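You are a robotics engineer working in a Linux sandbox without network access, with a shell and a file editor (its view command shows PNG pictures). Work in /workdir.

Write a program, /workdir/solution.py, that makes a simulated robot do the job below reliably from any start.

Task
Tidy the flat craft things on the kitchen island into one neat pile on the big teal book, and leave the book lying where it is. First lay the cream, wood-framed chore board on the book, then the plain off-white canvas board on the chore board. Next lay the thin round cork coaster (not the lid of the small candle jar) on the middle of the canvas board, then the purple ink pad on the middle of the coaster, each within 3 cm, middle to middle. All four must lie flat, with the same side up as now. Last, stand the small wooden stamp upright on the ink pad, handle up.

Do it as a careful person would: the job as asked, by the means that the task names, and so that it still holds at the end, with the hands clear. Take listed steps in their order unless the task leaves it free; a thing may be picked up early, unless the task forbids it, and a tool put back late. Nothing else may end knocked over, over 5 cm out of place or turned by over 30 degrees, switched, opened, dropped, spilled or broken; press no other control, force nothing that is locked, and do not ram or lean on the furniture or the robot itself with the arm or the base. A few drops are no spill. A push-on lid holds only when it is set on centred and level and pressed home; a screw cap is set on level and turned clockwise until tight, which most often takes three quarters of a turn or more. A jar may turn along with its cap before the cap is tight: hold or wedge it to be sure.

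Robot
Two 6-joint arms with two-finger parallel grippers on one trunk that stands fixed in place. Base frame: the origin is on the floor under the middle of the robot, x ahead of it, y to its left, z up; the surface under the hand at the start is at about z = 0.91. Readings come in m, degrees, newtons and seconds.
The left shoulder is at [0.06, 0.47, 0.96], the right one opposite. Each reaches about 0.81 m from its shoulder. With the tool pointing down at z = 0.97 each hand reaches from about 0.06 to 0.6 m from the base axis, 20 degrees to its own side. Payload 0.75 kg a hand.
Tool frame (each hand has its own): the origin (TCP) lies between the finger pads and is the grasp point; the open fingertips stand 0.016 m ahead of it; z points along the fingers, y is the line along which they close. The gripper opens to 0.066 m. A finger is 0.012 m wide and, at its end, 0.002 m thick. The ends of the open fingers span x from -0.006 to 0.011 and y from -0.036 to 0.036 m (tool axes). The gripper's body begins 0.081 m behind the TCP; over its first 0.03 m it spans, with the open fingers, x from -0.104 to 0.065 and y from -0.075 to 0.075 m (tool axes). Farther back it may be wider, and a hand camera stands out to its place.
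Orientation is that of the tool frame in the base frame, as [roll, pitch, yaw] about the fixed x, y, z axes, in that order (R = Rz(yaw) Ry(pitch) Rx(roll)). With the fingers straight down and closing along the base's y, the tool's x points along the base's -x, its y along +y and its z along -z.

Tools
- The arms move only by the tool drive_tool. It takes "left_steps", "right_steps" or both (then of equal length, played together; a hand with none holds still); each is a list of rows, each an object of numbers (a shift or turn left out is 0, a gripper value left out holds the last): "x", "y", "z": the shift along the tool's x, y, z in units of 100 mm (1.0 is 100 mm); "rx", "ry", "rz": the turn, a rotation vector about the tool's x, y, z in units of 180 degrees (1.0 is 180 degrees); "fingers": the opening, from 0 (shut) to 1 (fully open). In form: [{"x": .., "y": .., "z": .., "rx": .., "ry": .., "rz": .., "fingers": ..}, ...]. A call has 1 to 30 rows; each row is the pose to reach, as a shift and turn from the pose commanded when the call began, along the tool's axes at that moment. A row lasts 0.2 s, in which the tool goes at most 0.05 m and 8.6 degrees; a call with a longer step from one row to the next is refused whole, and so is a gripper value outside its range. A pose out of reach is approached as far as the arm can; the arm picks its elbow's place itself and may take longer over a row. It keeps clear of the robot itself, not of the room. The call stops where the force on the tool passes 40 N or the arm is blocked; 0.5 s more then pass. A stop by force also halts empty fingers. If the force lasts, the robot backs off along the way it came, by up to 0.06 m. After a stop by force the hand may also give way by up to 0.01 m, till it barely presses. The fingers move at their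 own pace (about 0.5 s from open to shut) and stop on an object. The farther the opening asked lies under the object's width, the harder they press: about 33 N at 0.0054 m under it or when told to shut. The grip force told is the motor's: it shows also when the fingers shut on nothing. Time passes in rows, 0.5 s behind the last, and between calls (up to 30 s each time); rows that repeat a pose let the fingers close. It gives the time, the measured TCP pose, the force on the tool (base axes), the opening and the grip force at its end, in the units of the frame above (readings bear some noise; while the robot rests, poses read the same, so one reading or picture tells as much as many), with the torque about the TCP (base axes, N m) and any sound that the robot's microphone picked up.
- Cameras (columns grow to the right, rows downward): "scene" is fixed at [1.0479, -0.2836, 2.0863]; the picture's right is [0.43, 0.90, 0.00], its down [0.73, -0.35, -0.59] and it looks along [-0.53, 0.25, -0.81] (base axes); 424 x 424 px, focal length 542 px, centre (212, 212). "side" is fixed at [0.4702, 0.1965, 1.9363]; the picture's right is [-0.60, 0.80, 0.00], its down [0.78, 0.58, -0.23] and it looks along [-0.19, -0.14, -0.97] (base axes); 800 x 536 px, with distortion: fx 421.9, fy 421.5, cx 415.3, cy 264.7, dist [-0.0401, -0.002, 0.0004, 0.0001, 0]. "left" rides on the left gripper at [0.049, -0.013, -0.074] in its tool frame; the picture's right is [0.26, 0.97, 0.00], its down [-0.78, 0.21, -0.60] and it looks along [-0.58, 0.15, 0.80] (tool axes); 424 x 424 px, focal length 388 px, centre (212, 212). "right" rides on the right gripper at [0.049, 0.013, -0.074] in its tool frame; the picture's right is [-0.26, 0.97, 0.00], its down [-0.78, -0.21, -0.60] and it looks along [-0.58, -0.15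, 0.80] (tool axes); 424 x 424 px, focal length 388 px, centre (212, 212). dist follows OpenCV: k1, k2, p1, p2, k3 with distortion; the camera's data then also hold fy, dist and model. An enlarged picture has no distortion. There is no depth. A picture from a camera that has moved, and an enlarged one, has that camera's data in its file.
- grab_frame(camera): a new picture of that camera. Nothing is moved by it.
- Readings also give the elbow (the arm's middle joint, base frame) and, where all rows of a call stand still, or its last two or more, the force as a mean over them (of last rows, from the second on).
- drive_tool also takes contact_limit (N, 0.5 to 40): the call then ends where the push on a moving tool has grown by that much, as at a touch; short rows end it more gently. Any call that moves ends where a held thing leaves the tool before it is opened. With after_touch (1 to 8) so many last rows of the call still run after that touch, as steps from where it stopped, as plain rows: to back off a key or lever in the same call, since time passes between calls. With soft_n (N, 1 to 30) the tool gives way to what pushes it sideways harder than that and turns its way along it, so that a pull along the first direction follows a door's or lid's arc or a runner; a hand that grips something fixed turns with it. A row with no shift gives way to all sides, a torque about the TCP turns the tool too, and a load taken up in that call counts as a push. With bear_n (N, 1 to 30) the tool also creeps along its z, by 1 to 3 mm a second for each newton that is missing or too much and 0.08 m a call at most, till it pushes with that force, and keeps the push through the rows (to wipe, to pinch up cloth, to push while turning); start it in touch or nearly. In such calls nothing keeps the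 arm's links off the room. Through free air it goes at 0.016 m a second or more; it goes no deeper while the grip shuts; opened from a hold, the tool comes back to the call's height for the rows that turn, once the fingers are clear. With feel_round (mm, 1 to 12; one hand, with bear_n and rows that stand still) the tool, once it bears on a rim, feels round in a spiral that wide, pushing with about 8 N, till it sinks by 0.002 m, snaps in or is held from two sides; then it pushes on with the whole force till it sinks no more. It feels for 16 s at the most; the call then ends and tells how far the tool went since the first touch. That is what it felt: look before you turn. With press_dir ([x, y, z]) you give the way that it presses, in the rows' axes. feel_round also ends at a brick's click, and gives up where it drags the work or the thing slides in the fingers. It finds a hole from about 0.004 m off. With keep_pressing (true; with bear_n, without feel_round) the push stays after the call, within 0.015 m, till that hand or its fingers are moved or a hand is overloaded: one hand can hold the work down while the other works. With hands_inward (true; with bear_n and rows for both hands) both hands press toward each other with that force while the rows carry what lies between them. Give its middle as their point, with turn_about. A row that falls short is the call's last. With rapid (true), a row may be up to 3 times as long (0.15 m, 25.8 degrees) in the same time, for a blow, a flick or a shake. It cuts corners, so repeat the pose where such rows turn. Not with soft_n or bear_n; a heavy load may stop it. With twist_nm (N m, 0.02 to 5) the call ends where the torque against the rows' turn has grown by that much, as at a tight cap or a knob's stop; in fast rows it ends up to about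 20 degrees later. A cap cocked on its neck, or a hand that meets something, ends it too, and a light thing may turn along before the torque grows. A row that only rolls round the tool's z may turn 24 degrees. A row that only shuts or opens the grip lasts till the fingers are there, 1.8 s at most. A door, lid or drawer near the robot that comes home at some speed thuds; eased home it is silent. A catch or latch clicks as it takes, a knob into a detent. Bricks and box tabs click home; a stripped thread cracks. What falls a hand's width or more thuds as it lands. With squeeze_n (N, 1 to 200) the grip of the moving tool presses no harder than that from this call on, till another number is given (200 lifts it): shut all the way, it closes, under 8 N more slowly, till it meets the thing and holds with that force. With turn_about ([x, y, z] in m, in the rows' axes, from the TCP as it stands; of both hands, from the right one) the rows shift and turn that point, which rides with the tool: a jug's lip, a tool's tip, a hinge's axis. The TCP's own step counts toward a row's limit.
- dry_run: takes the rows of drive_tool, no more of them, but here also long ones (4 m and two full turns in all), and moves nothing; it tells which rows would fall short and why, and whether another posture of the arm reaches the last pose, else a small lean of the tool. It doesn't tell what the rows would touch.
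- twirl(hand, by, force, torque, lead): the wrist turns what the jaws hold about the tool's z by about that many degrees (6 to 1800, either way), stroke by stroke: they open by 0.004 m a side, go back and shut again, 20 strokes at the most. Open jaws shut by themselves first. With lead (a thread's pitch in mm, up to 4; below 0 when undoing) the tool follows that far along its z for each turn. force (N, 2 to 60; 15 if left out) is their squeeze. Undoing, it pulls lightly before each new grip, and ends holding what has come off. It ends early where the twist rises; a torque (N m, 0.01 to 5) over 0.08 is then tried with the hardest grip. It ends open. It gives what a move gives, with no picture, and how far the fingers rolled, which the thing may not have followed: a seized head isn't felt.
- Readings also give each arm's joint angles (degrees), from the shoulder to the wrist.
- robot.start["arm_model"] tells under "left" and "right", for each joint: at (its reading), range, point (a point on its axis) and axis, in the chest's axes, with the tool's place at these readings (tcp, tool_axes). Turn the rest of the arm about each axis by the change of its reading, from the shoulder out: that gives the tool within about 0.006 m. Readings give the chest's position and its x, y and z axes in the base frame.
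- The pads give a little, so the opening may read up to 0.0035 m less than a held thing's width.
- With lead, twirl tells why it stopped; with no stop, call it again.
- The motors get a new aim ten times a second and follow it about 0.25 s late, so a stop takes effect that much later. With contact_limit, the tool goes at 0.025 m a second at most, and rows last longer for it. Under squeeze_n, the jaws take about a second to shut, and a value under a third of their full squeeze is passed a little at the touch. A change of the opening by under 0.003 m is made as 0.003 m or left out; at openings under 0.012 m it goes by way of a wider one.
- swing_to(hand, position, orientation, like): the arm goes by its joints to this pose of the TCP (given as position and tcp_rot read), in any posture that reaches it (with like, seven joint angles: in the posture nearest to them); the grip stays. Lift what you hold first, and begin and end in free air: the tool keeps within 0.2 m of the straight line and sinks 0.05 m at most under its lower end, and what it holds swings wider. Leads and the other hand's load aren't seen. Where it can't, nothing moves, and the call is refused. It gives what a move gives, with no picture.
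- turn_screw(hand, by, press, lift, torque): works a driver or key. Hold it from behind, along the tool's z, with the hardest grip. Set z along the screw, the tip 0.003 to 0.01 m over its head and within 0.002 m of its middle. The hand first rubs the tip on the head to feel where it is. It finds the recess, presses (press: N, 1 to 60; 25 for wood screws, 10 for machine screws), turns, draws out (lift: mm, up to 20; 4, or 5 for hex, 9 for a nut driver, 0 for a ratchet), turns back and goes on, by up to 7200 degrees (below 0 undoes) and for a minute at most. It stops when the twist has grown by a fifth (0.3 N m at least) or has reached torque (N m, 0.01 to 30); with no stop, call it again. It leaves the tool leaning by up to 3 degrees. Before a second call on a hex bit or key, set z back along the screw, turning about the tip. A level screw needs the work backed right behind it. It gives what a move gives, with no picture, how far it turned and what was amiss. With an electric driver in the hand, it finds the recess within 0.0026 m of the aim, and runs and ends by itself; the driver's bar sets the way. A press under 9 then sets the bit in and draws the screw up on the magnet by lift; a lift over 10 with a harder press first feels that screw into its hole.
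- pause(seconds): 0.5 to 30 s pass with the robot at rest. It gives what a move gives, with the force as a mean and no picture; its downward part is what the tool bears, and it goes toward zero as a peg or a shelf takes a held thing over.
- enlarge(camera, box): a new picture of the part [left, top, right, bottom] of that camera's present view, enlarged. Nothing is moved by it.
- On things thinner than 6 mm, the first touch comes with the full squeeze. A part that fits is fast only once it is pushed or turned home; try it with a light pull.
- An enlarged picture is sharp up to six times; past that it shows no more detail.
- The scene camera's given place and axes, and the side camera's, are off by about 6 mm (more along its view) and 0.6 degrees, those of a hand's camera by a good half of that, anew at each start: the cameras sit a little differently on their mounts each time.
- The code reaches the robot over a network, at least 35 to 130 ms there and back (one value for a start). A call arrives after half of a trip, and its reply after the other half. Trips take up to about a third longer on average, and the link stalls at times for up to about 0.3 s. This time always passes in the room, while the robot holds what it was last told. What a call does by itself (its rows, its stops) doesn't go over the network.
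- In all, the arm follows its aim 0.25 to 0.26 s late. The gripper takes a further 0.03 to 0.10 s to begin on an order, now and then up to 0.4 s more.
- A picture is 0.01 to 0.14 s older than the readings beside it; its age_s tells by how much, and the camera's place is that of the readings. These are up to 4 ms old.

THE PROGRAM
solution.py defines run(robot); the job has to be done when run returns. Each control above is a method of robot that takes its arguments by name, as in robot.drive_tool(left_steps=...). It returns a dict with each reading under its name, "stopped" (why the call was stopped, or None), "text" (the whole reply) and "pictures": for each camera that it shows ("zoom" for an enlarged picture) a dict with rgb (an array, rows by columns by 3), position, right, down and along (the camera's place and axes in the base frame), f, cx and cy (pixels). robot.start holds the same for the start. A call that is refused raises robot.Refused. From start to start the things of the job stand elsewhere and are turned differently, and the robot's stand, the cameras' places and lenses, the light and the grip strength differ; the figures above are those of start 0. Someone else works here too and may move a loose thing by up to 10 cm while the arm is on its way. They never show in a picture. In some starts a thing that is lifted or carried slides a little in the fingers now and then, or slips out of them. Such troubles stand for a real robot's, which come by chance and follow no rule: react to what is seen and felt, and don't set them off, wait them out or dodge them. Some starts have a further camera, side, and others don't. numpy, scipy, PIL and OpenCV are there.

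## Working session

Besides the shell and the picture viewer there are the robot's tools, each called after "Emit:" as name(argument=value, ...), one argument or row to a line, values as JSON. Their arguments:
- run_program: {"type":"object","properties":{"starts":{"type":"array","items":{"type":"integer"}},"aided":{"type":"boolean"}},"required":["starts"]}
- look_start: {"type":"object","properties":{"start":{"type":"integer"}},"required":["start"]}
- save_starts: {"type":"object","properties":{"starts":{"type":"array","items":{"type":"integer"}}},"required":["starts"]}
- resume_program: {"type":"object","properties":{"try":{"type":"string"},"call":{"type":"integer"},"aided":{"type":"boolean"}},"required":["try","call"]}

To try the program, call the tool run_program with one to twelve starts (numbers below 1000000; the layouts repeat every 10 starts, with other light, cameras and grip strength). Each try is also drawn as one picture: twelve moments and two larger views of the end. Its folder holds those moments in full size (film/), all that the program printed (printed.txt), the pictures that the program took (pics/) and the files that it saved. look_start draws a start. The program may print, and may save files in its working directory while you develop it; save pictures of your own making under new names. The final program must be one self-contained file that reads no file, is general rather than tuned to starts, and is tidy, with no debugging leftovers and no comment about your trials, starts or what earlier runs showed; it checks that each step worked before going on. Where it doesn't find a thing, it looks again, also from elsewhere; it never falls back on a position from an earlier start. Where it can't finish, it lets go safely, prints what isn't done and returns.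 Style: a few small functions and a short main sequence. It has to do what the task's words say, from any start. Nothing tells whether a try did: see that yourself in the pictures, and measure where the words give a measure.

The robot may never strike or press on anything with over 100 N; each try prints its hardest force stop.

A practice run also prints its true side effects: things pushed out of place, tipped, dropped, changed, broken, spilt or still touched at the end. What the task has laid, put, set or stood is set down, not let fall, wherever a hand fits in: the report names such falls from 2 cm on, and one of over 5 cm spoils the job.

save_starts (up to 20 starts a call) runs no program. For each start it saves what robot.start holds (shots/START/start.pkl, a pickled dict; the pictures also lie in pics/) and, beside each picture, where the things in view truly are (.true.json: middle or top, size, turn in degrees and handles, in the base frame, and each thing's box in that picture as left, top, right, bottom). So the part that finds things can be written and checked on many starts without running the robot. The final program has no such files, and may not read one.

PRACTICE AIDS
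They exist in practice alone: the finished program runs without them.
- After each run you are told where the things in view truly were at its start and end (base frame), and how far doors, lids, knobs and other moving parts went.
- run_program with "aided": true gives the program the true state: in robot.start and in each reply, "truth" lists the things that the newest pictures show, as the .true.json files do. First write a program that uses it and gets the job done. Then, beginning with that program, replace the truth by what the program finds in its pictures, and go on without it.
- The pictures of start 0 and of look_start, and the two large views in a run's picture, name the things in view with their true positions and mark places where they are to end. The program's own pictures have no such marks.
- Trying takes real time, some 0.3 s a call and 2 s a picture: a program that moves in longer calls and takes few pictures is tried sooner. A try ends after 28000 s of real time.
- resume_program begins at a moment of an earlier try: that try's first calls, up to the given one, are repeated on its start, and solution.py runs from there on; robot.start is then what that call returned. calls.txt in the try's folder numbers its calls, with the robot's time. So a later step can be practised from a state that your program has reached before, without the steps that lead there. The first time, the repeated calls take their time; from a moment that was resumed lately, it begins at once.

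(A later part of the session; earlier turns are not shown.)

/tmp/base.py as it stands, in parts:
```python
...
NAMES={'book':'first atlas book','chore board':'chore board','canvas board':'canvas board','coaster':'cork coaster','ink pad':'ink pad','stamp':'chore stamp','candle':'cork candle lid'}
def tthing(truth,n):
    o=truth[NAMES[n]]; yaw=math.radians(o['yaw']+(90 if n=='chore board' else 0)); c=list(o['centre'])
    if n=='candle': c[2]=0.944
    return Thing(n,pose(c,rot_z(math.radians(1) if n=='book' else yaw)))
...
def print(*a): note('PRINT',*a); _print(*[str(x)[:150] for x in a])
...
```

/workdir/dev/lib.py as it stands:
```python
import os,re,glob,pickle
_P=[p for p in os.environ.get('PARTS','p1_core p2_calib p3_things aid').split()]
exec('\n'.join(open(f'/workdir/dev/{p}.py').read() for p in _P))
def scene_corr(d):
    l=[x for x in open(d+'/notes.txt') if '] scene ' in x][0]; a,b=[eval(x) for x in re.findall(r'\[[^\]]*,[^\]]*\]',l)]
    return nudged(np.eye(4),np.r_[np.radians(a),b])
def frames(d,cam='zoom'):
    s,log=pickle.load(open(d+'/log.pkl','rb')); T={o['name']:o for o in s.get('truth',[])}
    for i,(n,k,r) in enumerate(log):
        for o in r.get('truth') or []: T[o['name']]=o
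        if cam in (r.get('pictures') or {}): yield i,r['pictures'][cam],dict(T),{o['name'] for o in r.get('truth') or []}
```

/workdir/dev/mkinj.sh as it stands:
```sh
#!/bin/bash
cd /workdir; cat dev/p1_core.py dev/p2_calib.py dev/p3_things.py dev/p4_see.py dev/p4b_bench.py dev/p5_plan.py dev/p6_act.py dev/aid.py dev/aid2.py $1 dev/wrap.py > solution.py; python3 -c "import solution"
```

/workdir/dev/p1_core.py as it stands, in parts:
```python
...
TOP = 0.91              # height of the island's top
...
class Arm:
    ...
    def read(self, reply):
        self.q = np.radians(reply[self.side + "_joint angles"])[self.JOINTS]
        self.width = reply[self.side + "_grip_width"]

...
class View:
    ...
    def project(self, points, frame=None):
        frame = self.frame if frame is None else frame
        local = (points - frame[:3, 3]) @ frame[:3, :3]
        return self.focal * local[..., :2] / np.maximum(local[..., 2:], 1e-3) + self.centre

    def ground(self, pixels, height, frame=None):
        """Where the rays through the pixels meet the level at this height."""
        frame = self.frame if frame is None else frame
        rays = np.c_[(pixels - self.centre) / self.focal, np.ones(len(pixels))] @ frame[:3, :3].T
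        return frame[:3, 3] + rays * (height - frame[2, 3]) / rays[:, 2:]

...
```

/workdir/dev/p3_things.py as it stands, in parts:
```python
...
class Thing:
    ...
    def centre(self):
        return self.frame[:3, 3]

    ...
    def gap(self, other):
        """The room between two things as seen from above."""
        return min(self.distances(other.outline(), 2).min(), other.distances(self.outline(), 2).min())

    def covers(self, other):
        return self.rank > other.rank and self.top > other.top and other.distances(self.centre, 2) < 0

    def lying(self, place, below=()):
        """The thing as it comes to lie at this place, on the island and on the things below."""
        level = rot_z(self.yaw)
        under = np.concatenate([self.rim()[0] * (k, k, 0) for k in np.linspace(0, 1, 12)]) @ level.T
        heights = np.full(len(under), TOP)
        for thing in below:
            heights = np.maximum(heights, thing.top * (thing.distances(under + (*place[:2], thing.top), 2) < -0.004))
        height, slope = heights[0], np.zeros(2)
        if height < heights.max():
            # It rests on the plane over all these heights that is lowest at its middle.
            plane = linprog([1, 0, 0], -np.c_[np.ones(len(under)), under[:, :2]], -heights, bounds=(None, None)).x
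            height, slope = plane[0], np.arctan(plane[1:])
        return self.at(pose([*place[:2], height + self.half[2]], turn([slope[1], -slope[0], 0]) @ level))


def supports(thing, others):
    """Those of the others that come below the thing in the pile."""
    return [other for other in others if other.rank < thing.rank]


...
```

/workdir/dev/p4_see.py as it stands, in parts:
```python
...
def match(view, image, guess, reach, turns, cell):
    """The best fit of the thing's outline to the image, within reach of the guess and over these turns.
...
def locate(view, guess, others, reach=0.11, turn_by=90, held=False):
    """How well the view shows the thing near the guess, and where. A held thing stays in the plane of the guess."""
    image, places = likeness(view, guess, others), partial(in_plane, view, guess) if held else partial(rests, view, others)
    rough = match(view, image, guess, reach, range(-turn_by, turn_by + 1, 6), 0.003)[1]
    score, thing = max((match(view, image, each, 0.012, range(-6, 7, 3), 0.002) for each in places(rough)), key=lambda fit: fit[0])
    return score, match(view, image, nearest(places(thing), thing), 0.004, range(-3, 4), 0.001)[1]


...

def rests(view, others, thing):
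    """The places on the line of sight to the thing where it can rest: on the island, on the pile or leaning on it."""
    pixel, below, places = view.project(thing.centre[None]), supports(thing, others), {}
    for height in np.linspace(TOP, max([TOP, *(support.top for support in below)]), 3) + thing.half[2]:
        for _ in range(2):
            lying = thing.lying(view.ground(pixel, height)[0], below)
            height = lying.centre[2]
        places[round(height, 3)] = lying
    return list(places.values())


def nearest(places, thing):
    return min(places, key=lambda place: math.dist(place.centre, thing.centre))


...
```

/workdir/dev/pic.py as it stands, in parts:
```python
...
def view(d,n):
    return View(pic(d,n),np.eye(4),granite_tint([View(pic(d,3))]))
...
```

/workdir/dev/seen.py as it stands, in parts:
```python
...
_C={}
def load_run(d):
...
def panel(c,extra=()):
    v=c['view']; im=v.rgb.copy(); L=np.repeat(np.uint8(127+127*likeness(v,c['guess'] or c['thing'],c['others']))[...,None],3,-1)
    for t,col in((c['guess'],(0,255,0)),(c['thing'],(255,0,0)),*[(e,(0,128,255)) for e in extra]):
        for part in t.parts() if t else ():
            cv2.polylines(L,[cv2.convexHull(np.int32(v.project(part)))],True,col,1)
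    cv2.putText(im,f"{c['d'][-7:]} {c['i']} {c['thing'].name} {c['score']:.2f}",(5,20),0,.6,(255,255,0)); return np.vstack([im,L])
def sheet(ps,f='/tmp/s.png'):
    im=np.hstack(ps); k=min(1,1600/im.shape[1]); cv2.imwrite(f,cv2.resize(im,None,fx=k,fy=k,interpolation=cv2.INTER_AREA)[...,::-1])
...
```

```bash
cd /workdir; (time python3 dev/t_re.py runs/014_* runs/019_*) > /tmp/re_after.txt 2>&1 & cd /workdir; python3 dev/t_re.py runs/017_* > /tmp/re_017.txt 2>&1; wait; cut -c1-260 /tmp/re_after.txt; echo; cut -c1-330 /tmp/re_017.txt | grep -E "chore|canvas|coaster"
```

```text
('book', 'check', False)                         23 score [53. 58. 70.] false 0 mean [-0.8  1.4  0.  -1.1] sd [3.3 2.3 0.  0.5] []
('book', 'check', True)                          104 score [36. 44. 61.] false 0 mean [-0.7  0.1  0.  -1.1] sd [3.9 3.7 0.  0.6] [('38', 109, 0.58, [12.0, 4.0, 0.0, -1.0]), ('38', 208, 0.44, [12.0, 5.0, 0.0, -1.0])]
('book', 'glance scene', True)                   11 score [42. 50. 56.] false 0 mean [ 0.4  0.7  0.  -0.7] sd [3.6 3.1 0.  1. ] [('38', 85, 0.54, [12.0, 5.0, 0.0, -2.0])]
('candle', 'check', False)                       116 score [31. 32. 50.] false 0 mean [1.  1.7 0.  0. ] sd [4.5 3.9 0.  0. ] []
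('canvas board', 'check', False)                 88 score [30. 31. 68.] false 20 mean [-1.2 -0.8  0.  -0.1] sd [3.4 2.2 0.  0.6] [('23', 125, 0.67, [6.0, 9.0, 0.0, -3.0]), ('23', 144, 0.67, [6.0, 9.0, 0.0, -3.0]), ('23', 163, 0.72, [8.0, 10.0, 0.0, 4.0])]
('canvas board', 'check', True)                  28 score [38. 40. 62.] false 0 mean [ 0.5 -1.1  0.  -0.1] sd [2.7 3.  0.  0.8] []
('canvas board', 'glance scene', False)          75 score [26. 42. 58.] false 0 mean [-1.7 -0.5  0.   0. ] sd [3.6 3.1 0.  0.9] [('23', 149, 0.5, [6.0, 9.0, 0.0, -3.0]), ('23', 154, 0.48, [10.0, 7.0, 0.0, 3.0]), ('23', 170, 0.71, [8.0, 10.0, 0.0, 4.0])]
('canvas board', 'glance scene', True)           9 score [40. 40. 53.] false 0 mean [-1.6 -0.1  0.   0.1] sd [3.1 2.8 0.  1. ] []
('canvas board', 'glance scene held', False)     8 score [43. 54. 61.] false 0 mean [-0.6 -0.3  0.6  0. ] sd [2.  2.9 1.8 0.7] []
('chore board', 'check', False)                  80 score [ 3. 47. 65.] false 12 mean [-1.  -1.1  0.   0.1] sd [2.8 4.1 0.  1. ] [('38', 47, 0.84, [13.0, -1.0, 0.0, 0.0])]
('chore board', 'check', True)                   55 score [0. 0. 0.] false 0 mean [-1.  -1.2  0.  -0.2] sd [4.8 3.4 0.  1.7] []
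('chore board', 'glance scene', False)           150 score [ 4. 44. 63.] false 0 mean [-0.9 -1.4  0.   0.1] sd [3.2 4.7 0.  1.2] []
('chore board', 'glance scene', True)            9 score [26. 27. 31.] false 0 mean [-1.1 -1.1  0.   0.2] sd [2.6 2.2 0.  1.1] []
('chore board', 'glance scene held', False)      10 score [33. 52. 69.] false 0 mean [-1.   0.1  0.5  0.1] sd [3.1 2.  1.9 0.9] []
('coaster', 'check', False)                      98 score [55. 57. 72.] false 0 mean [-1.   0.2 -0.1  0. ] sd [4.3 2.7 0.5 0. ] [('23', 236, 0.78, [10.0, 13.0, 0.0, 0.0]), ('25', 245, 0.74, [12.0, 4.0, 0.0, 0.0])]
('coaster', 'check', True)                       18 score [25. 26. 30.] false 0 mean [-1.7  0.1  0.   0. ] sd [2.7 2.3 0.  0. ] []
('coaster', 'glance scene', False)               45 score [23. 42. 70.] false 0 mean [-0.8  1.1 -0.1  0. ] sd [5.  3.1 0.4 0. ] [('23', 228, 0.67, [11.0, 11.0, 0.0, 0.0]), ('23', 245, 0.77, [10.0, 12.0, 0.0, 0.0]), ('23', 247, 0.77, [10.0, 12.0, 0.0, 0.0])]
('coaster', 'glance scene', True)                9 score [37. 38. 40.] false 0 mean [-1.9  0.1  0.   0. ] sd [2.7 2.5 0.  0. ] []
('coaster', 'glance scene held', False)          9 score [61. 63. 68.] false 0 mean [-0.4  0.1 -0.2  0. ] sd [2.6 2.8 1.3 0. ] []
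('ink pad', 'check', False)                      107 score [52. 67. 76.] false 0 mean [-0.2 -1.1  0.  -0.3] sd [2.8 3.5 0.  0.8] []
('ink pad', 'check', True)                       9 score [36. 39. 47.] false 0 mean [-2.2 -1.2  0.   0.1] sd [2.8 2.7 0.  1. ] []
('ink pad', 'glance scene', False)               19 score [45. 60. 71.] false 0 mean [-0.6 -0.8  0.  -0. ] sd [3.2 3.8 0.  1.1] []
('ink pad', 'glance scene', True)                9 score [46. 47. 48.] false 0 mean [-2.2 -1.   0.   0.1] sd [2.4 2.3 0.  0.7] []
('ink pad', 'glance scene held', False)          9 score [44. 46. 55.] false 0 mean [-0.4  0.1  0.8 -0.4] sd [3.4 2.1 1.6 1.1] []
('stamp', 'check', False)                        116 score [29. 70. 76.] false 1 mean [-0.4 -0.1  0.   1.7] sd [2.5 3.2 0.  3.4] [('27', 369, 0.29, [-13.0, 4.0, 0.0, 10.0])]
('stamp', 'glance scene', False)                 18 score [62. 68. 73.] false 0 mean [-0.2  0.2  0.   1.6] sd [2.6 3.4 0.  2.7] []
('stamp', 'glance scene held', False)            8 score [19. 33. 44.] false 0 mean [-1.5 -1.9 -0.3  2. ] sd [3.6 3.2 1.9 5.7] [('23', 346, 0.19, [-12.0, -3.0, -4.0, 4.0])]

real	2m47.179s
user	2m44.619s
sys	0m1.507s

('canvas board', 'check', False)                 69 score [-0. 51. 70.] false 4 mean [-1.8 -1.  12.9  1.5] sd [  3.4   9.5 105.8  10.5] [('34', 238, 0.77, [13.0, 7.0, 0.0, 2.0])]
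('canvas board', 'check', True)                  4 score [43. 43. 43.] false 0 mean [-0.5 -0.   0.   1.3] sd [2.6 0.  0.  0.4] []
('canvas board', 'glance scene', False)          36 score [32. 40. 60.] false 0 mean [-1.8 -1.  -0.1 -0. ] sd [2.5 2.6 0.2 0.7] [('33', 146, 0.49, [-20.0, 2.0, 0.0, 0.0]), ('34', 229, 0.57, [15.0, 7.0, 0.0, 2.0]), ('34', 245, 0.76, [13.0, 7.0, 0.0, 2.0])]
('chore board', 'check', False)                  55 score [ 1. 43. 66.] false 16 mean [-1.7 -0.3 -0.6 -0.1] sd [2.2 4.3 2.7 0.8] [('32', 69, 0.73, [3.0, -18.0, 0.0, 0.0]), ('34', 117, 0.29, [8.0, 10.0, -1.0, 0.0]), ('34', 136, 0.47, [-2.0, 1.0, -15.0, -1.0])]
('chore board', 'check', True)                   14 score [0. 0. 0.] false 0 mean [-6.8  3.3  0.  -1.6] sd [2.9 2.8 0.  2. ] []
('chore board', 'glance scene', False)           101 score [ 3. 38. 56.] false 0 mean [-1.5 -0.1 -0.5 -0.1] sd [2.7 4.1 2.5 1. ] [('32', 75, 0.74, [3.0, -18.0, 0.0, 0.0]), ('32', 77, 0.74, [3.0, -18.0, 0.0, 0.0]), ('34', 126, 0.28, [9.0, 12.0, -2.0, -1.0])]
('chore board', 'glance scene', True)            1 score [26. 26. 26.] false 0 mean [-3.  2.  0.  0.] sd [0. 0. 0. 0.] []
('coaster', 'check', False)                      74 score [37. 42. 65.] false 14 mean [-1.3  0.9 -0.2  0. ] sd [4.1 2.5 0.7 0. ] [('30', 336, 0.37, [14.0, 0.0, -2.0, 0.0]), ('30', 355, 0.4, [15.0, 1.0, -2.0, 0.0]), ('30', 374, 0.37, [16.0, 0.0, -0.0, 0.0])]
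('coaster', 'glance scene', False)               69 score [ 6. 19. 49.] false 0 mean [-1.6  2.9 -1.   0. ] sd [4.3 6.  3.1 0. ] [('30', 400, 0.23, [12.0, -2.0, -3.0, 0.0]), ('30', 402, 0.22, [13.0, -2.0, -3.0, 0.0]), ('30', 444, 0.37, [-27.0, -7.0, -18.0, 0.0])]
```

```bash
cd /workdir; cat > /tmp/t2.py <<'E'
exec(open('/workdir/dev/seen.py').read().split("if __name__")[0])
for d in sorted(glob.glob('/workdir/runs/014_*')):
    for c in load_run(d).values():
        n=c['thing'].name
        if n!='chore board' or c['tag']!='check': continue
        g=c['thing']
        if any(o.covers(g) for o in c['others']): continue
        s,f=locate(c['view'],g,c['others'])
        if s<.42: print(d[-2:],c['i'],round(float(s),2),'was',round(c['score'],2),f.centre.round(3),g.centre.round(3),round(f.tilt,2))
    _C.clear()
ps=[]
C=load_run('/workdir/runs/014_start23')
for i in (125,163,236):
    c=C[i]; s,f=locate(c['view'],c['thing'],c['others']); t=tthing(c['truth'],f.name); print(i,s,c['score'],f.centre-t.centre,c['thing'].centre-t.centre,c['truth'][NAMES[f.name]])
    ps.append(panel(c,[f]))
sheet(ps)
E
python3 /tmp/t2.py
```

```text
125 0.6736541 0.6541212797164917 [0.00606652 0.0093437  0.        ] [0.001 0.003 0.   ] {'name': 'canvas board', 'centre': [0.446, -0.152, 0.912], 'size': [0.21, 0.148, 0.004], 'yaw': -2.0, 'tilt': 0, 'foot_top_z': [0.91, 0.914]}
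163 0.71712786 0.7084469199180603 [0.00772023 0.00974749 0.        ] [-4.42816385e-05  1.38063165e-03  0.00000000e+00] {'name': 'canvas board', 'centre': [0.376, -0.152, 0.912], 'size': [0.21, 0.148, 0.004], 'yaw': -2.0, 'tilt': 0, 'foot_top_z': [0.91, 0.914]}
236 0.7754903 0.7798330187797546 [0.00970754 0.01256617 0.        ] [-0.00025  0.002    0.     ] {'name': 'cork coaster', 'centre': [0.332, -0.124, 0.913], 'size': [0.096, 0.096, 0.006], 'yaw': -140.0, 'tilt': 0, 'foot_top_z': [0.91, 0.916]}
```

View /tmp/s.png

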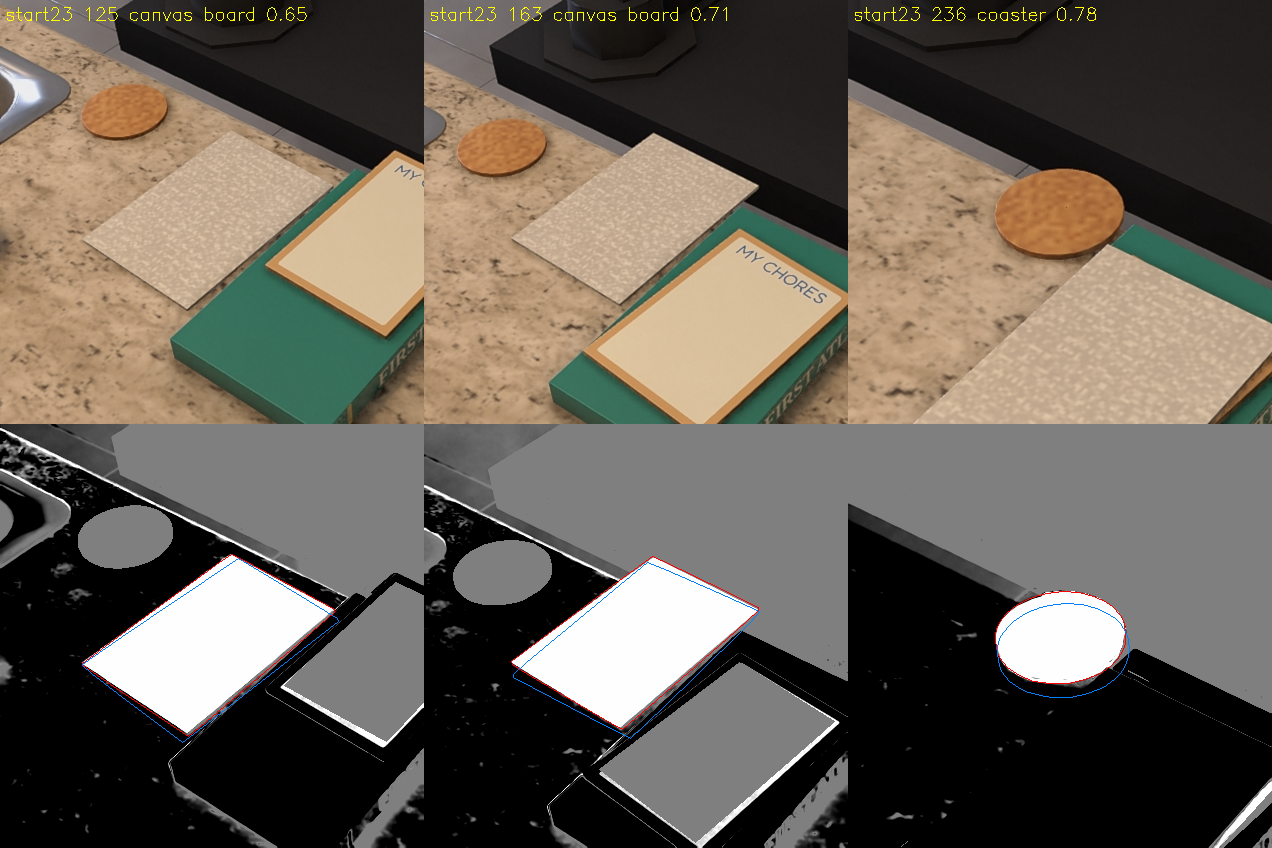

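```bash
cd /workdir; python3 - <<'E'
p='dev/p4_see.py'
s=open(p).read()
a=s.index("def rests("); b=s.index("def nearest(")
s=s[:a]+'''def rests(view, others, thing):
    """Where the thing, slid down the line of sight, first comes to rest, and where it can lie flat beside the pile."""
    pixel, below = view.project(thing.centre[None]), supports(thing, others)
    for height in np.arange(TOP + 0.06, TOP - 0.001, -0.002) + thing.half[2]:
        first = thing.lying(view.ground(pixel, height)[0], below)
        if first.centre[2] > height - 0.0015:
            break
    flat = thing.lying(view.ground(pixel, TOP + thing.half[2])[0])
    return [first, flat] if first.tilt > 0.01 and all(flat.gap(support) > -0.012 for support in below) else [first]


'''+s[b:]
s=s.replace('''    score, thing = max((match(view, image, each, 0.012, range(-6, 7, 3), 0.002) for each in places(rough)), key=lambda fit: fit[0])
''','''    fits = [match(view, image, place, 0.012, range(-6, 7, 3), 0.002) for place in places(rough)]
    score, thing = max(fits, key=lambda fit: fit[0] - 0.1 * (fit[1].tilt > 0.01))
''')
open(p,'w').write(s)
E
(python3 dev/t_re.py runs/014_* runs/019_*) > /tmp/re_after.txt 2>&1 & cd /workdir; python3 dev/t_re.py runs/017_* > /tmp/re_017.txt 2>&1; wait; cut -c1-260 /tmp/re_after.txt; echo; cut -c1-330 /tmp/re_017.txt | grep -E "chore|canvas|coaster"
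```

```text
('book', 'check', False)                         23 score [53. 58. 70.] false 0 mean [-0.8  1.4  0.  -1.1] sd [3.3 2.3 0.  0.5] []
('book', 'check', True)                          104 score [36. 44. 61.] false 0 mean [-0.7  0.1  0.  -1.1] sd [3.9 3.7 0.  0.6] [('38', 109, 0.58, [12.0, 4.0, 0.0, -1.0]), ('38', 208, 0.44, [12.0, 5.0, 0.0, -1.0])]
('book', 'glance scene', True)                   11 score [42. 50. 56.] false 0 mean [ 0.4  0.7  0.  -0.7] sd [3.6 3.1 0.  1. ] [('38', 85, 0.54, [12.0, 5.0, 0.0, -2.0])]
('candle', 'check', False)                       116 score [31. 32. 50.] false 0 mean [1.  1.7 0.  0. ] sd [4.5 3.9 0.  0. ] []
('canvas board', 'check', False)                 88 score [30. 31. 68.] false 20 mean [-1.1 -0.7  0.  -0. ] sd [3.4 2.3 0.  0.6] []
('canvas board', 'check', True)                  28 score [38. 40. 62.] false 0 mean [ 0.5 -1.1  0.  -0.1] sd [2.7 3.  0.  0.8] []
('canvas board', 'glance scene', False)          75 score [26. 42. 58.] false 0 mean [-1.3 -0.6  0.  -0. ] sd [3.5 2.6 0.  0.7] []
('canvas board', 'glance scene', True)           9 score [40. 40. 53.] false 0 mean [-1.6 -0.1  0.   0.1] sd [3.1 2.8 0.  1. ] []
('canvas board', 'glance scene held', False)     8 score [43. 54. 61.] false 0 mean [-0.6 -0.3  0.6  0. ] sd [2.  2.9 1.8 0.7] []
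('chore board', 'check', False)                  80 score [46. 47. 65.] false 0 mean [-1.2 -0.5  0.   0. ] sd [2.5 2.  0.  0.7] []
('chore board', 'check', True)                   55 score [0. 0. 0.] false 0 mean [-1.  -1.2  0.  -0.2] sd [4.8 3.4 0.  1.7] []
('chore board', 'glance scene', False)           150 score [36. 45. 63.] false 0 mean [-1.3 -0.6  0.  -0.1] sd [2.6 2.1 0.  0.6] []
('chore board', 'glance scene', True)            9 score [26. 27. 31.] false 0 mean [-1.1 -1.1  0.   0.2] sd [2.6 2.2 0.  1.1] []
('chore board', 'glance scene held', False)      10 score [33. 52. 69.] false 0 mean [-1.   0.1  0.5  0.1] sd [3.1 2.  1.9 0.9] []
('coaster', 'check', False)                      98 score [55. 57. 72.] false 0 mean [-1.   0.  -0.1  0. ] sd [4.2 2.5 0.5 0. ] []
('coaster', 'check', True)                       18 score [25. 26. 30.] false 0 mean [-1.7  0.1  0.   0. ] sd [2.7 2.3 0.  0. ] []
('coaster', 'glance scene', False)               45 score [23. 42. 70.] false 0 mean [-1.3  0.  -0.1  0. ] sd [4.4 2.1 0.4 0. ] []
('coaster', 'glance scene', True)                9 score [37. 38. 40.] false 0 mean [-1.9  0.1  0.   0. ] sd [2.7 2.5 0.  0. ] []
('coaster', 'glance scene held', False)          9 score [61. 63. 68.] false 0 mean [-0.4  0.1 -0.2  0. ] sd [2.6 2.8 1.3 0. ] []
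('ink pad', 'check', False)                      107 score [52. 67. 76.] false 0 mean [-0.2 -1.1  0.  -0.3] sd [2.8 3.5 0.  0.8] []
('ink pad', 'check', True)                       9 score [36. 39. 47.] false 0 mean [-2.2 -1.2  0.   0.1] sd [2.8 2.7 0.  1. ] []
('ink pad', 'glance scene', False)               19 score [45. 60. 71.] false 0 mean [-0.6 -0.8  0.  -0. ] sd [3.2 3.8 0.  1.1] []
('ink pad', 'glance scene', True)                9 score [46. 47. 48.] false 0 mean [-2.2 -1.   0.   0.1] sd [2.4 2.3 0.  0.7] []
('ink pad', 'glance scene held', False)          9 score [44. 46. 55.] false 0 mean [-0.4  0.1  0.8 -0.4] sd [3.4 2.1 1.6 1.1] []
('stamp', 'check', False)                        116 score [29. 70. 76.] false 1 mean [-0.4 -0.1  0.   1.7] sd [2.5 3.2 0.  3.4] [('27', 369, 0.29, [-13.0, 4.0, 0.0, 10.0])]
('stamp', 'glance scene', False)                 18 score [62. 68. 73.] false 0 mean [-0.2  0.2  0.   1.6] sd [2.6 3.4 0.  2.7] []
('stamp', 'glance scene held', False)            8 score [19. 33. 44.] false 0 mean [-1.5 -1.9 -0.3  2. ] sd [3.6 3.2 1.9 5.7] [('23', 346, 0.19, [-12.0, -3.0, -4.0, 4.0])]

('canvas board', 'check', False)                 69 score [-0. 51. 70.] false 4 mean [-1.8 -1.  12.7  1.5] sd [  3.4   9.5 105.1  10.4] []
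('canvas board', 'check', True)                  4 score [43. 43. 43.] false 0 mean [-0.5 -0.   0.   1.3] sd [2.6 0.  0.  0.4] []
('canvas board', 'glance scene', False)          36 score [32. 40. 60.] false 0 mean [-1.4 -1.1 -0.1 -0. ] sd [2.9 2.5 0.2 0.6] [('33', 146, 0.49, [-20.0, 2.0, 0.0, 0.0])]
('chore board', 'check', False)                  55 score [ 3. 43. 66.] false 8 mean [-2.6 -0.  -0.6 -0.1] sd [3.8 5.  2.7 0.7] [('34', 117, 0.26, [8.0, 10.0, -1.0, 0.0]), ('34', 136, 0.47, [-2.0, 1.0, -15.0, -1.0]), ('34', 155, 0.49, [0.0, 3.0, -15.0, -1.0])]
('chore board', 'check', True)                   14 score [0. 0. 0.] false 0 mean [-6.8  3.3  0.  -1.6] sd [2.9 2.8 0.  2. ] []
('chore board', 'glance scene', False)           101 score [ 3. 39. 56.] false 0 mean [-2.2  0.3 -0.5 -0. ] sd [4.1 4.7 2.5 0.6] [('34', 126, 0.48, [-1.0, 3.0, -16.0, -1.0]), ('34', 140, 0.56, [-3.0, 0.0, -15.0, -1.0]), ('34', 142, 0.53, [-2.0, 1.0, -15.0, -1.0])]
('chore board', 'glance scene', True)            1 score [26. 26. 26.] false 0 mean [-3.  2.  0.  0.] sd [0. 0. 0. 0.] []
('coaster', 'check', False)                      74 score [36. 42. 66.] false 14 mean [-1.4  0.9 -0.3  0. ] sd [4.1 2.5 0.7 0. ] [('30', 336, 0.38, [14.0, -0.0, -3.0, 0.0]), ('30', 355, 0.36, [16.0, 0.0, -1.0, 0.0]), ('30', 374, 0.37, [16.0, 0.0, -1.0, 0.0])]
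('coaster', 'glance scene', False)               69 score [ 6. 17. 48.] false 0 mean [-1.3  2.7 -1.   0. ] sd [4.1 5.6 3.  0. ] [('30', 400, 0.22, [11.0, -2.0, -3.0, 0.0]), ('30', 402, 0.23, [12.0, -1.0, -3.0, 0.0]), ('30', 444, 0.37, [-26.0, -8.0, -19.0, 0.0])]
```

```bash
cd /workdir; grep -v " check " runs/017_start30/notes.txt | sed -n '/DROPPED coaster/,$p' | cut -c1-170 | head -70; cat > /tmp/t3.py <<'E'
exec(open('/workdir/dev/seen.py').read().split("if __name__")[0])
ps=[]
for a in sys.argv[1:]:
    if '_' in a: C=load_run('/workdir/runs/'+a); continue
    c=C[int(a)]; g=c['guess'] or c['thing']; s,f=locate(c['view'],g,c['others'],turn_by=18 if c['guess'] else 90); print(a,round(float(s),2),f.centre.round(3),round(math.degrees(f.tilt)),c['truth'][NAMES[f.name]])
    ps.append(panel(c,[f]))
sheet(ps)
E
python3 /tmp/t3.py 017_start34 117 136 017_start30 336 400
```

```text
[330] STATE DROPPED coaster 4
[330] PRINT Looking again: dropped.
[339] STATE coaster [-0.0467, -0.0674, 0.0] 0
[339] Push coaster right [0.412, 0.081] 0.04 [0.2846, 0.4111, -0.866] cpu 25
[342]       glance scene coaster 0.63 [0.355, 0.013, 0.951] -1  vs guess [-10, -1, 0] 0 vs truth [0, 1, 0] 0 tilt 0
[344]       glance scene coaster 0.66 [0.355, 0.013, 0.951] -1  vs guess [0, 0, 0] 0 vs truth [0, 1, 0] 0 tilt 0
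[345]    pressed  tip [0.3267, -0.0282, 0.9578] miss [-0.0002, 0.0002, 0.0018] F [-9.5, -14.2, -3.2] w 0.0395
[346]    slid     tip [0.3827, 0.0398, 0.9592] miss [-0.0008, -0.0001, 0.0032] F [-13.5, -19.8, -4.8] w 0.0395
[347]       glance scene coaster 0.45 [0.352, 0.014, 0.951] -1  vs guess [-60, -67, 0] 0 vs truth [-3, 2, 0] 0 tilt 0
[358] STATE coaster [-0.045, -0.069, 0.0] 0
[358] Push coaster right [0.412, 0.081] 0.04 [0.2734, 0.4187, -0.866] cpu 26
[361]       glance scene coaster 0.66 [0.354, 0.012, 0.951] -1  vs guess [-13, 0, 0] 0 vs truth [-1, 1, 0] 0 tilt 0
[363]       glance scene coaster 0.65 [0.354, 0.012, 0.951] -1  vs guess [0, 0, 0] 0 vs truth [-1, 1, 0] 0 tilt 0
[364]    pressed  tip [0.326, -0.0301, 0.9581] miss [-0.0006, -0.0002, 0.0021] F [-10.7, -14.1, -4.8] w 0.0395
[365]    slid     tip [0.3847, 0.0389, 0.9593] miss [0.0001, -0.0003, 0.0033] F [-14.4, -19.2, -5.3] w 0.0395
[366]       glance scene coaster 0.42 [0.352, 0.014, 0.951] -1  vs guess [-60, -67, 0] 0 vs truth [-3, 2, 0] 0 tilt 0
[377] STATE coaster [-0.045, -0.069, 0.0] 0
[377] Push coaster right [0.412, 0.081] 0.04 [0.2734, 0.4187, -0.866] cpu 27
[380]       glance scene coaster 0.65 [0.355, 0.012, 0.951] -1  vs guess [-12, 0, 0] 0 vs truth [0, 1, 0] 0 tilt 0
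[383]       glance scene coaster 0.66 [0.355, 0.012, 0.951] -1  vs guess [0, 0, 0] 0 vs truth [0, 1, 0] 0 tilt 0
[384]    pressed  tip [0.3274, -0.0299, 0.958] miss [-0.0002, -0.0001, 0.002] F [-10.5, -14.4, -4.6] w 0.0395
[385]    slid     tip [0.3847, 0.0383, 0.9581] miss [0.0, -0.0008, 0.0021] F [-13.5, -18.8, -4.0] w 0.0395
[386]       glance scene coaster 0.4 [0.352, 0.013, 0.951] -1  vs guess [-60, -68, 0] 0 vs truth [-3, 2, 0] 0 tilt 0
[397] STATE coaster [-0.045, -0.071, -0.0016] 0
[397] Drag coaster right [0.2808, -0.0616] 0.0 [-0.0155, 0.4998, -0.866] cpu 28
[400]       glance scene coaster 0.21 [0.365, 0.008, 0.948] -1 tilt 35 vs guess [-2, -2, -2] 0 vs truth [11, -2, -3] 0 tilt 0
[402]       glance scene coaster 0.22 [0.366, 0.008, 0.948] -1 tilt 36 vs guess [1, 0, 1] 0 vs truth [12, -2, -3] 0 tilt 0
[403]    pressed  tip [0.3807, 0.0091, 0.9535] miss [0.0005, 0.0008, 0.0076] F [0.9, 0.6, 9.3] w 0.0
[404]    slid     tip [0.2973, -0.0592, 0.9144] miss [0.002, 0.0022, 0.0036] F [14.5, 12.4, 2.2] w 0.0
[405]       glance scene coaster 0.74 [0.35, -0.019, 0.935] -1 tilt 24 vs guess [69, 42, 22] 0 vs truth [2, 1, 2] 0 tilt 26
[416] STATE coaster [-0.0629, -0.1215, -0.0216] 3
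[416] Drag coaster right [0.2826, -0.0634] 0.0 [0.0, 0.0, -1.0] cpu 30
[419]       glance scene coaster 0.52 [0.349, -0.028, 0.93] -1 tilt 19 vs guess [0, 2, 0] 0 vs truth [0, 2, 0] 0 tilt 22
[421]       glance scene coaster 0.45 [0.346, -0.028, 0.93] -1 tilt 19 vs guess [-3, 0, 0] 0 vs truth [-3, 2, 0] 0 tilt 22
[422]    pressed  tip [0.3593, -0.0282, 0.9287] miss [-0.0014, 0.0, 0.0035] F [13.8, 18.4, 5.3] w 0.0
[423]    slid     tip [0.3009, -0.0635, 0.9099] miss [0.0038, -0.0001, 0.0014] F [14.9, 18.3, 3.6] w 0.0
[424]       glance scene coaster 0.68 [0.333, -0.019, 0.932] -1 tilt 21 vs guess [50, 44, 19] 0 vs truth [-2, 1, -2] 0 tilt 26
[435] STATE coaster [-0.0781, -0.1269, -0.0219] 5
[435] Drag coaster right [0.2826, -0.0635] 0.0 [0.0, 0.0, -1.0] cpu 31
[438]       glance scene coaster 0.59 [0.334, -0.03, 0.929] -1 tilt 18 vs guess [-1, 1, 0] 0 vs truth [0, 3, -1] 0 tilt 22
[441]       glance scene coaster 0.47 [0.332, -0.033, 0.929] -1 tilt 18 vs guess [-2, -3, 0] 0 vs truth [-3, 0, -1] 0 tilt 21
[442]    pressed  tip [0.3453, -0.0312, 0.9304] miss [-0.0014, 0.0021, 0.0059] F [13.8, 19.8, 4.8] w 0.0
[443]    slid     tip [0.3015, -0.0649, 0.9145] miss [0.0043, -0.0015, 0.0059] F [11.0, 15.1, 8.3] w 0.0
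[444]       glance scene coaster 0.22 [0.294, -0.044, 0.927] -1 tilt 16 vs guess [12, 20, 14] 0 vs truth [-23, -11, -19] 0 tilt 47
[455] STATE coaster [-0.0882, -0.1275, -0.0221] 6
[455] Drag coaster right [0.2826, -0.0636] 0.0 [0.0, 0.0, -1.0] cpu 33
[458]       glance scene coaster 0.58 [0.324, -0.032, 0.929] 0 tilt 18 vs guess [-1, 0, 0] 0 vs truth [0, 2, -1] 0 tilt 21
[460]       glance scene coaster 0.5 [0.322, -0.034, 0.929] 0 tilt 17 vs guess [-2, -2, 0] 0 vs truth [-2, 0, -1] 0 tilt 21
[461]    pressed  tip [0.3333, -0.032, 0.9326] miss [-0.0027, 0.0017, 0.0083] F [10.5, 16.2, 4.2] w 0.0
[461] STOPPED stopped in row 5 (right hand): the force on the tool passed its limit at 40 N (the readings are from after the stop); the commanded pose is now the measured
[464] PRINT Looking again: the right arm was stopped: stopped in row 5 (right hand): the force on the tool passed its limit at 40 N (the readings are from after the stop)
[473] STATE coaster [-0.0936, -0.1213, -0.0209] 6
[473] Drag coaster right [0.2826, -0.0622] 0.0 [0.0, 0.0, -1.0] cpu 34
[476]       glance scene coaster 0.47 [0.32, -0.025, 0.93] 0 tilt 19 vs guess [0, 1, 0] 0 vs truth [0, 2, -1] 0 tilt 23
[478]       glance scene coaster 0.45 [0.317, -0.026, 0.93] 0 tilt 19 vs guess [-2, -1, 0] 0 vs truth [-3, 1, -1] 0 tilt 23
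[479]    pressed  tip [0.3323, -0.0256, 0.9348] miss [0.0004, 0.0002, 0.0089] F [6.8, 9.9, 5.9] w 0.0
[479] STOPPED stopped in row 4 (right hand): the force on the tool passed its limit at 46 N (the readings are from after the stop); the commanded pose is now the measured
[482] PRINT Looking again: the right arm was stopped: stopped in row 4 (right hand): the force on the tool passed its limit at 46 N (the readings are from after the stop)
[491] STATE coaster [-0.0946, -0.1294, -0.0225] 6
[491] Drag coaster right [0.2826, -0.0627] 0.0 [0.0, 0.0, -1.0] cpu 36
[494]       glance scene coaster 0.58 [0.319, -0.033, 0.928] 0 tilt 17 vs guess [1, 1, 0] 0 vs truth [-1, 1, -1] 0 tilt 21
[497]       glance scene coaster 0.5 [0.318, -0.034, 0.929] 0 tilt 18 vs guess [-2, -1, 0] 0 vs truth [-2, 0, 0] 0 tilt 21
[497] STOPPED stopped in row 3 (right hand): the force on the tool passed its limit at 58 N (the readings are from after the stop); the commanded pose is now the measured
[500] PRINT Looking again: the right arm was stopped: stopped in row 3 (right hand): the force on the tool passed its limit at 58 N (the readings are from after the stop)
[509] STATE coaster [-0.0912, -0.1241, -0.0216] 6
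[509] Drag coaster right [0.2826, -0.0624] 0.0 [-0.0, 0.0, -1.0] cpu 37
[512]       glance scene coaster 0.55 [0.321, -0.027, 0.929] 0 tilt 18 vs guess [-1, 1, 0] 0 vs truth [0, 3, -1] 0 tilt 22
[515]       glance scene coaster 0.46 [0.321, -0.028, 0.929] 0 tilt 18 vs guess [0, 0, 0] 0 vs truth [0, 2, -1] 0 tilt 22
[515] STOPPED stopped in row 3 (right hand): the force on the tool passed its limit at 58 N (the readings are from after the stop); the commanded pose is now the measured
[518] PRINT Looking again: the right arm was stopped: stopped in row 3 (right hand): the force on the tool passed its limit at 58 N (the readings are from after the stop)
117 0.26 [0.318 0.265 0.928] 7 {'name': 'chore board', 'centre': [0.31, 0.255, 0.929], 'size': [0.14, 0.2, 0.006], 'yaw': 133.0, 'tilt': 8, 'foot_top_z': [0.91, 0.948]}
136 0.47 [0.309 0.268 0.913] 0 {'name': 'chore board', 'centre': [0.311, 0.267, 0.928], 'size': [0.14, 0.2, 0.006], 'yaw': 133.0, 'tilt': 7, 'foot_top_z': [0.91, 0.946]}
336 0.38 [0.369 0.012 0.948] 36 {'name': 'cork coaster', 'centre': [0.355, 0.012, 0.951], 'size': [0.096, 0.096, 0.006], 'yaw': -39.0, 'tilt': 0, 'foot_top_z': [0.948, 0.954]}
400 0.22 [0.365 0.008 0.948] 36 {'name': 'cork coaster', 'centre': [0.354, 0.01, 0.951], 'size': [0.096, 0.096, 0.006], 'yaw': -40.0, 'tilt': 0, 'foot_top_z': [0.948, 0.954]}
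```

View /tmp/s.png

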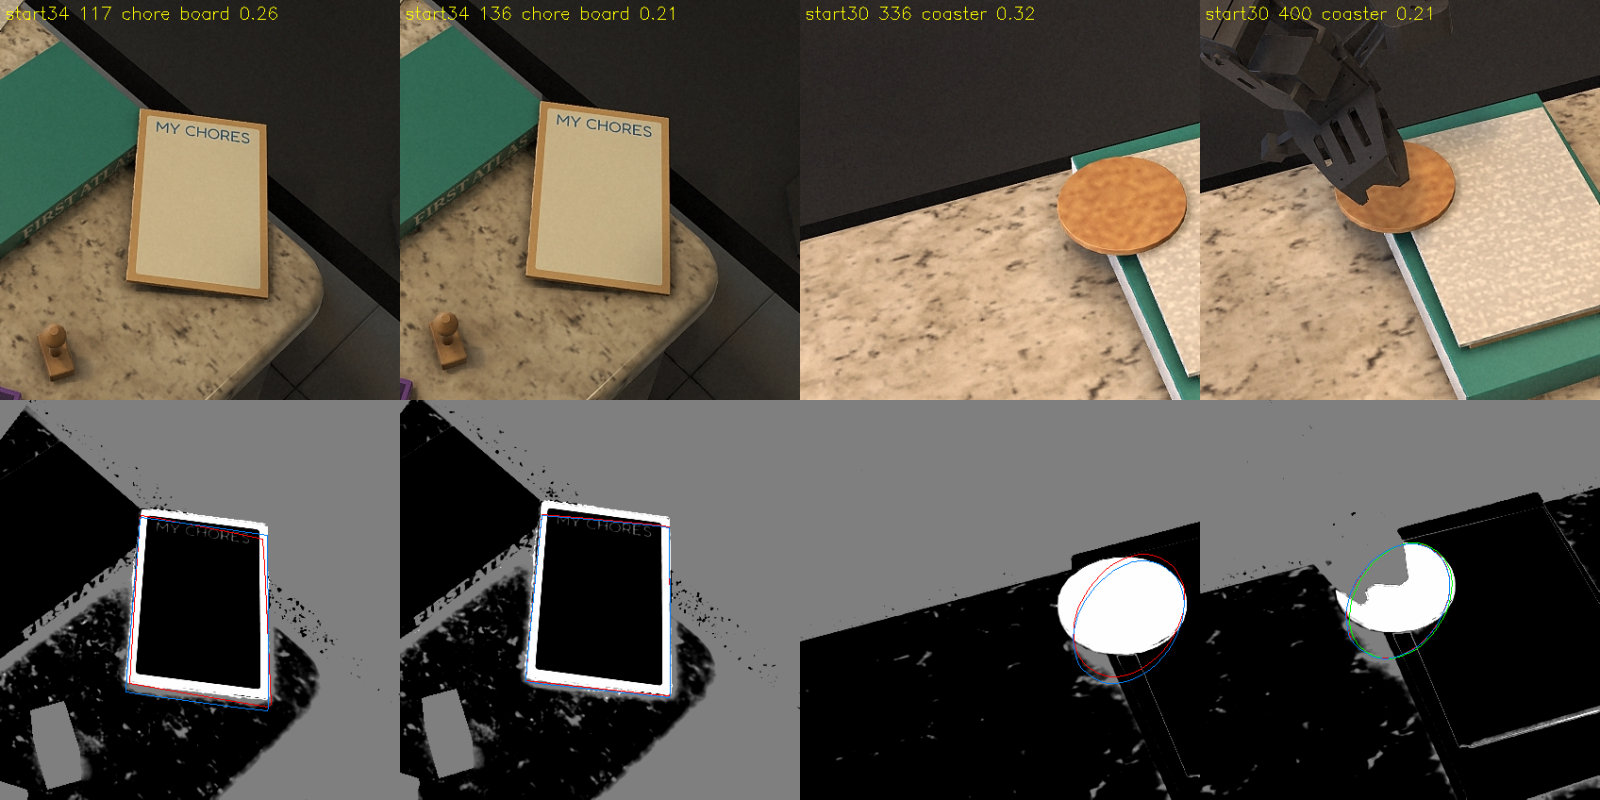

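```bash
cd /workdir; python3 - <<'E'
def sub(p,a,b):
    s=open(p).read(); assert s.count(a)==1,(p,a,s.count(a)); open(p,'w').write(s.replace(a,b))
p='dev/p4_see.py'
s=open(p).read()
a=s.index("def rests("); b=s.index("def nearest(")
s=s[:a]+'''def rests(view, others, thing):
    """The places on the line of sight to the thing where it may rest, the edges under it being known only roughly."""
    pixel, below = view.project(thing.centre[None]), supports(thing, others)
    flat = thing.lying(view.ground(pixel, TOP + thing.half[2])[0])
    places = [flat] if all(flat.gap(support) > -0.012 for support in below) else []
    for margin in (-0.006, 0.008):
        for height in np.arange(TOP + 0.06, TOP - 0.001, -0.002) + thing.half[2]:
            place = thing.lying(view.ground(pixel, height)[0], below, margin)
            if place.centre[2] > height - 0.0015:
                break
        if not any(np.allclose(place.frame, other.frame, atol=0.002) for other in places):
            places.append(place)
    return places


'''+s[b:]
open(p,'w').write(s)
p='dev/p3_things.py'
sub(p,'''    def lying(self, place, below=()):
        """The thing as it comes to lie at this place, on the island and on the things below."""''','''    def lying(self, place, below=(), margin=-0.004):
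        """The thing as it comes to lie at this place, on the island and on the things below, grown by the margin."""''')
sub(p,"thing.top), 2) < -0.004))","thing.top), 2) < margin))")
E
python3 /tmp/t3.py 017_start34 117 136 017_start30 336 400; (python3 dev/t_re.py runs/014_* runs/019_*) > /tmp/re_after2.txt 2>&1 & cd /workdir; python3 dev/t_re.py runs/017_* > /tmp/re_017.txt 2>&1; wait; diff /tmp/re_after.txt /tmp/re_after2.txt | cut -c1-260 ; echo; cut -c1-330 /tmp/re_017.txt | grep -E "chore|canvas|coaster"
```

```text
117 0.57 [0.31  0.257 0.929] 8 {'name': 'chore board', 'centre': [0.31, 0.255, 0.929], 'size': [0.14, 0.2, 0.006], 'yaw': 133.0, 'tilt': 8, 'foot_top_z': [0.91, 0.948]}
136 0.47 [0.309 0.268 0.913] 0 {'name': 'chore board', 'centre': [0.311, 0.267, 0.928], 'size': [0.14, 0.2, 0.006], 'yaw': 133.0, 'tilt': 7, 'foot_top_z': [0.91, 0.946]}
336 0.66 [0.355 0.013 0.951] 0 {'name': 'cork coaster', 'centre': [0.355, 0.012, 0.951], 'size': [0.096, 0.096, 0.006], 'yaw': -39.0, 'tilt': 0, 'foot_top_z': [0.948, 0.954]}
400 0.41 [0.351 0.011 0.951] 0 {'name': 'cork coaster', 'centre': [0.354, 0.01, 0.951], 'size': [0.096, 0.096, 0.006], 'yaw': -40.0, 'tilt': 0, 'foot_top_z': [0.948, 0.954]}

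('canvas board', 'check', False)                 69 score [-0. 51. 72.] false 4 mean [-1.7 -1.  12.7  1.5] sd [  3.4   9.5 105.1  10.4] []
('canvas board', 'check', True)                  4 score [43. 43. 43.] false 0 mean [-0.5 -0.   0.   1.3] sd [2.6 0.  0.  0.4] []
('canvas board', 'glance scene', False)          36 score [32. 40. 60.] false 0 mean [-1.3 -1.   0.  -0.1] sd [2.9 2.5 0.1 0.6] [('33', 146, 0.49, [-20.0, 2.0, 0.0, 0.0])]
('chore board', 'check', False)                  55 score [41. 48. 66.] false 1 mean [-1.9 -0.7  0.  -0.1] sd [1.9 2.5 0.3 0.7] [('34', 136, 0.47, [-2.0, 1.0, -15.0, -1.0]), ('34', 155, 0.49, [0.0, 3.0, -15.0, -1.0])]
('chore board', 'check', True)                   14 score [0. 0. 0.] false 0 mean [-6.8  3.3  0.  -1.6] sd [2.9 2.8 0.  2. ] []
('chore board', 'glance scene', False)           101 score [30. 41. 57.] false 0 mean [-1.7 -0.4  0.1 -0.1] sd [2.2 2.4 0.4 0.8] [('34', 126, 0.48, [-1.0, 3.0, -16.0, -1.0]), ('34', 140, 0.56, [-3.0, 0.0, -15.0, -1.0]), ('34', 142, 0.53, [-2.0, 1.0, -15.0, -1.0])]
('chore board', 'glance scene', True)            1 score [26. 26. 26.] false 0 mean [-3.  2.  0.  0.] sd [0. 0. 0. 0.] []
('coaster', 'check', False)                      74 score [57. 59. 68.] false 0 mean [-0.7  0.7  0.3  0. ] sd [3.9 2.3 0.9 0. ] []
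('coaster', 'glance scene', False)               69 score [ 6. 17. 56.] false 0 mean [-0.3  2.1  0.6  0. ] sd [4.1 5.3 3.3 0. ] [('30', 444, 0.38, [-26.0, -8.0, -19.0, 0.0]), ('30', 536, 0.44, [-21.0, -9.0, -8.0, 0.0]), ('30', 651, 0.47, [-18.0, 3.0, -15.0, 0.0])]
```

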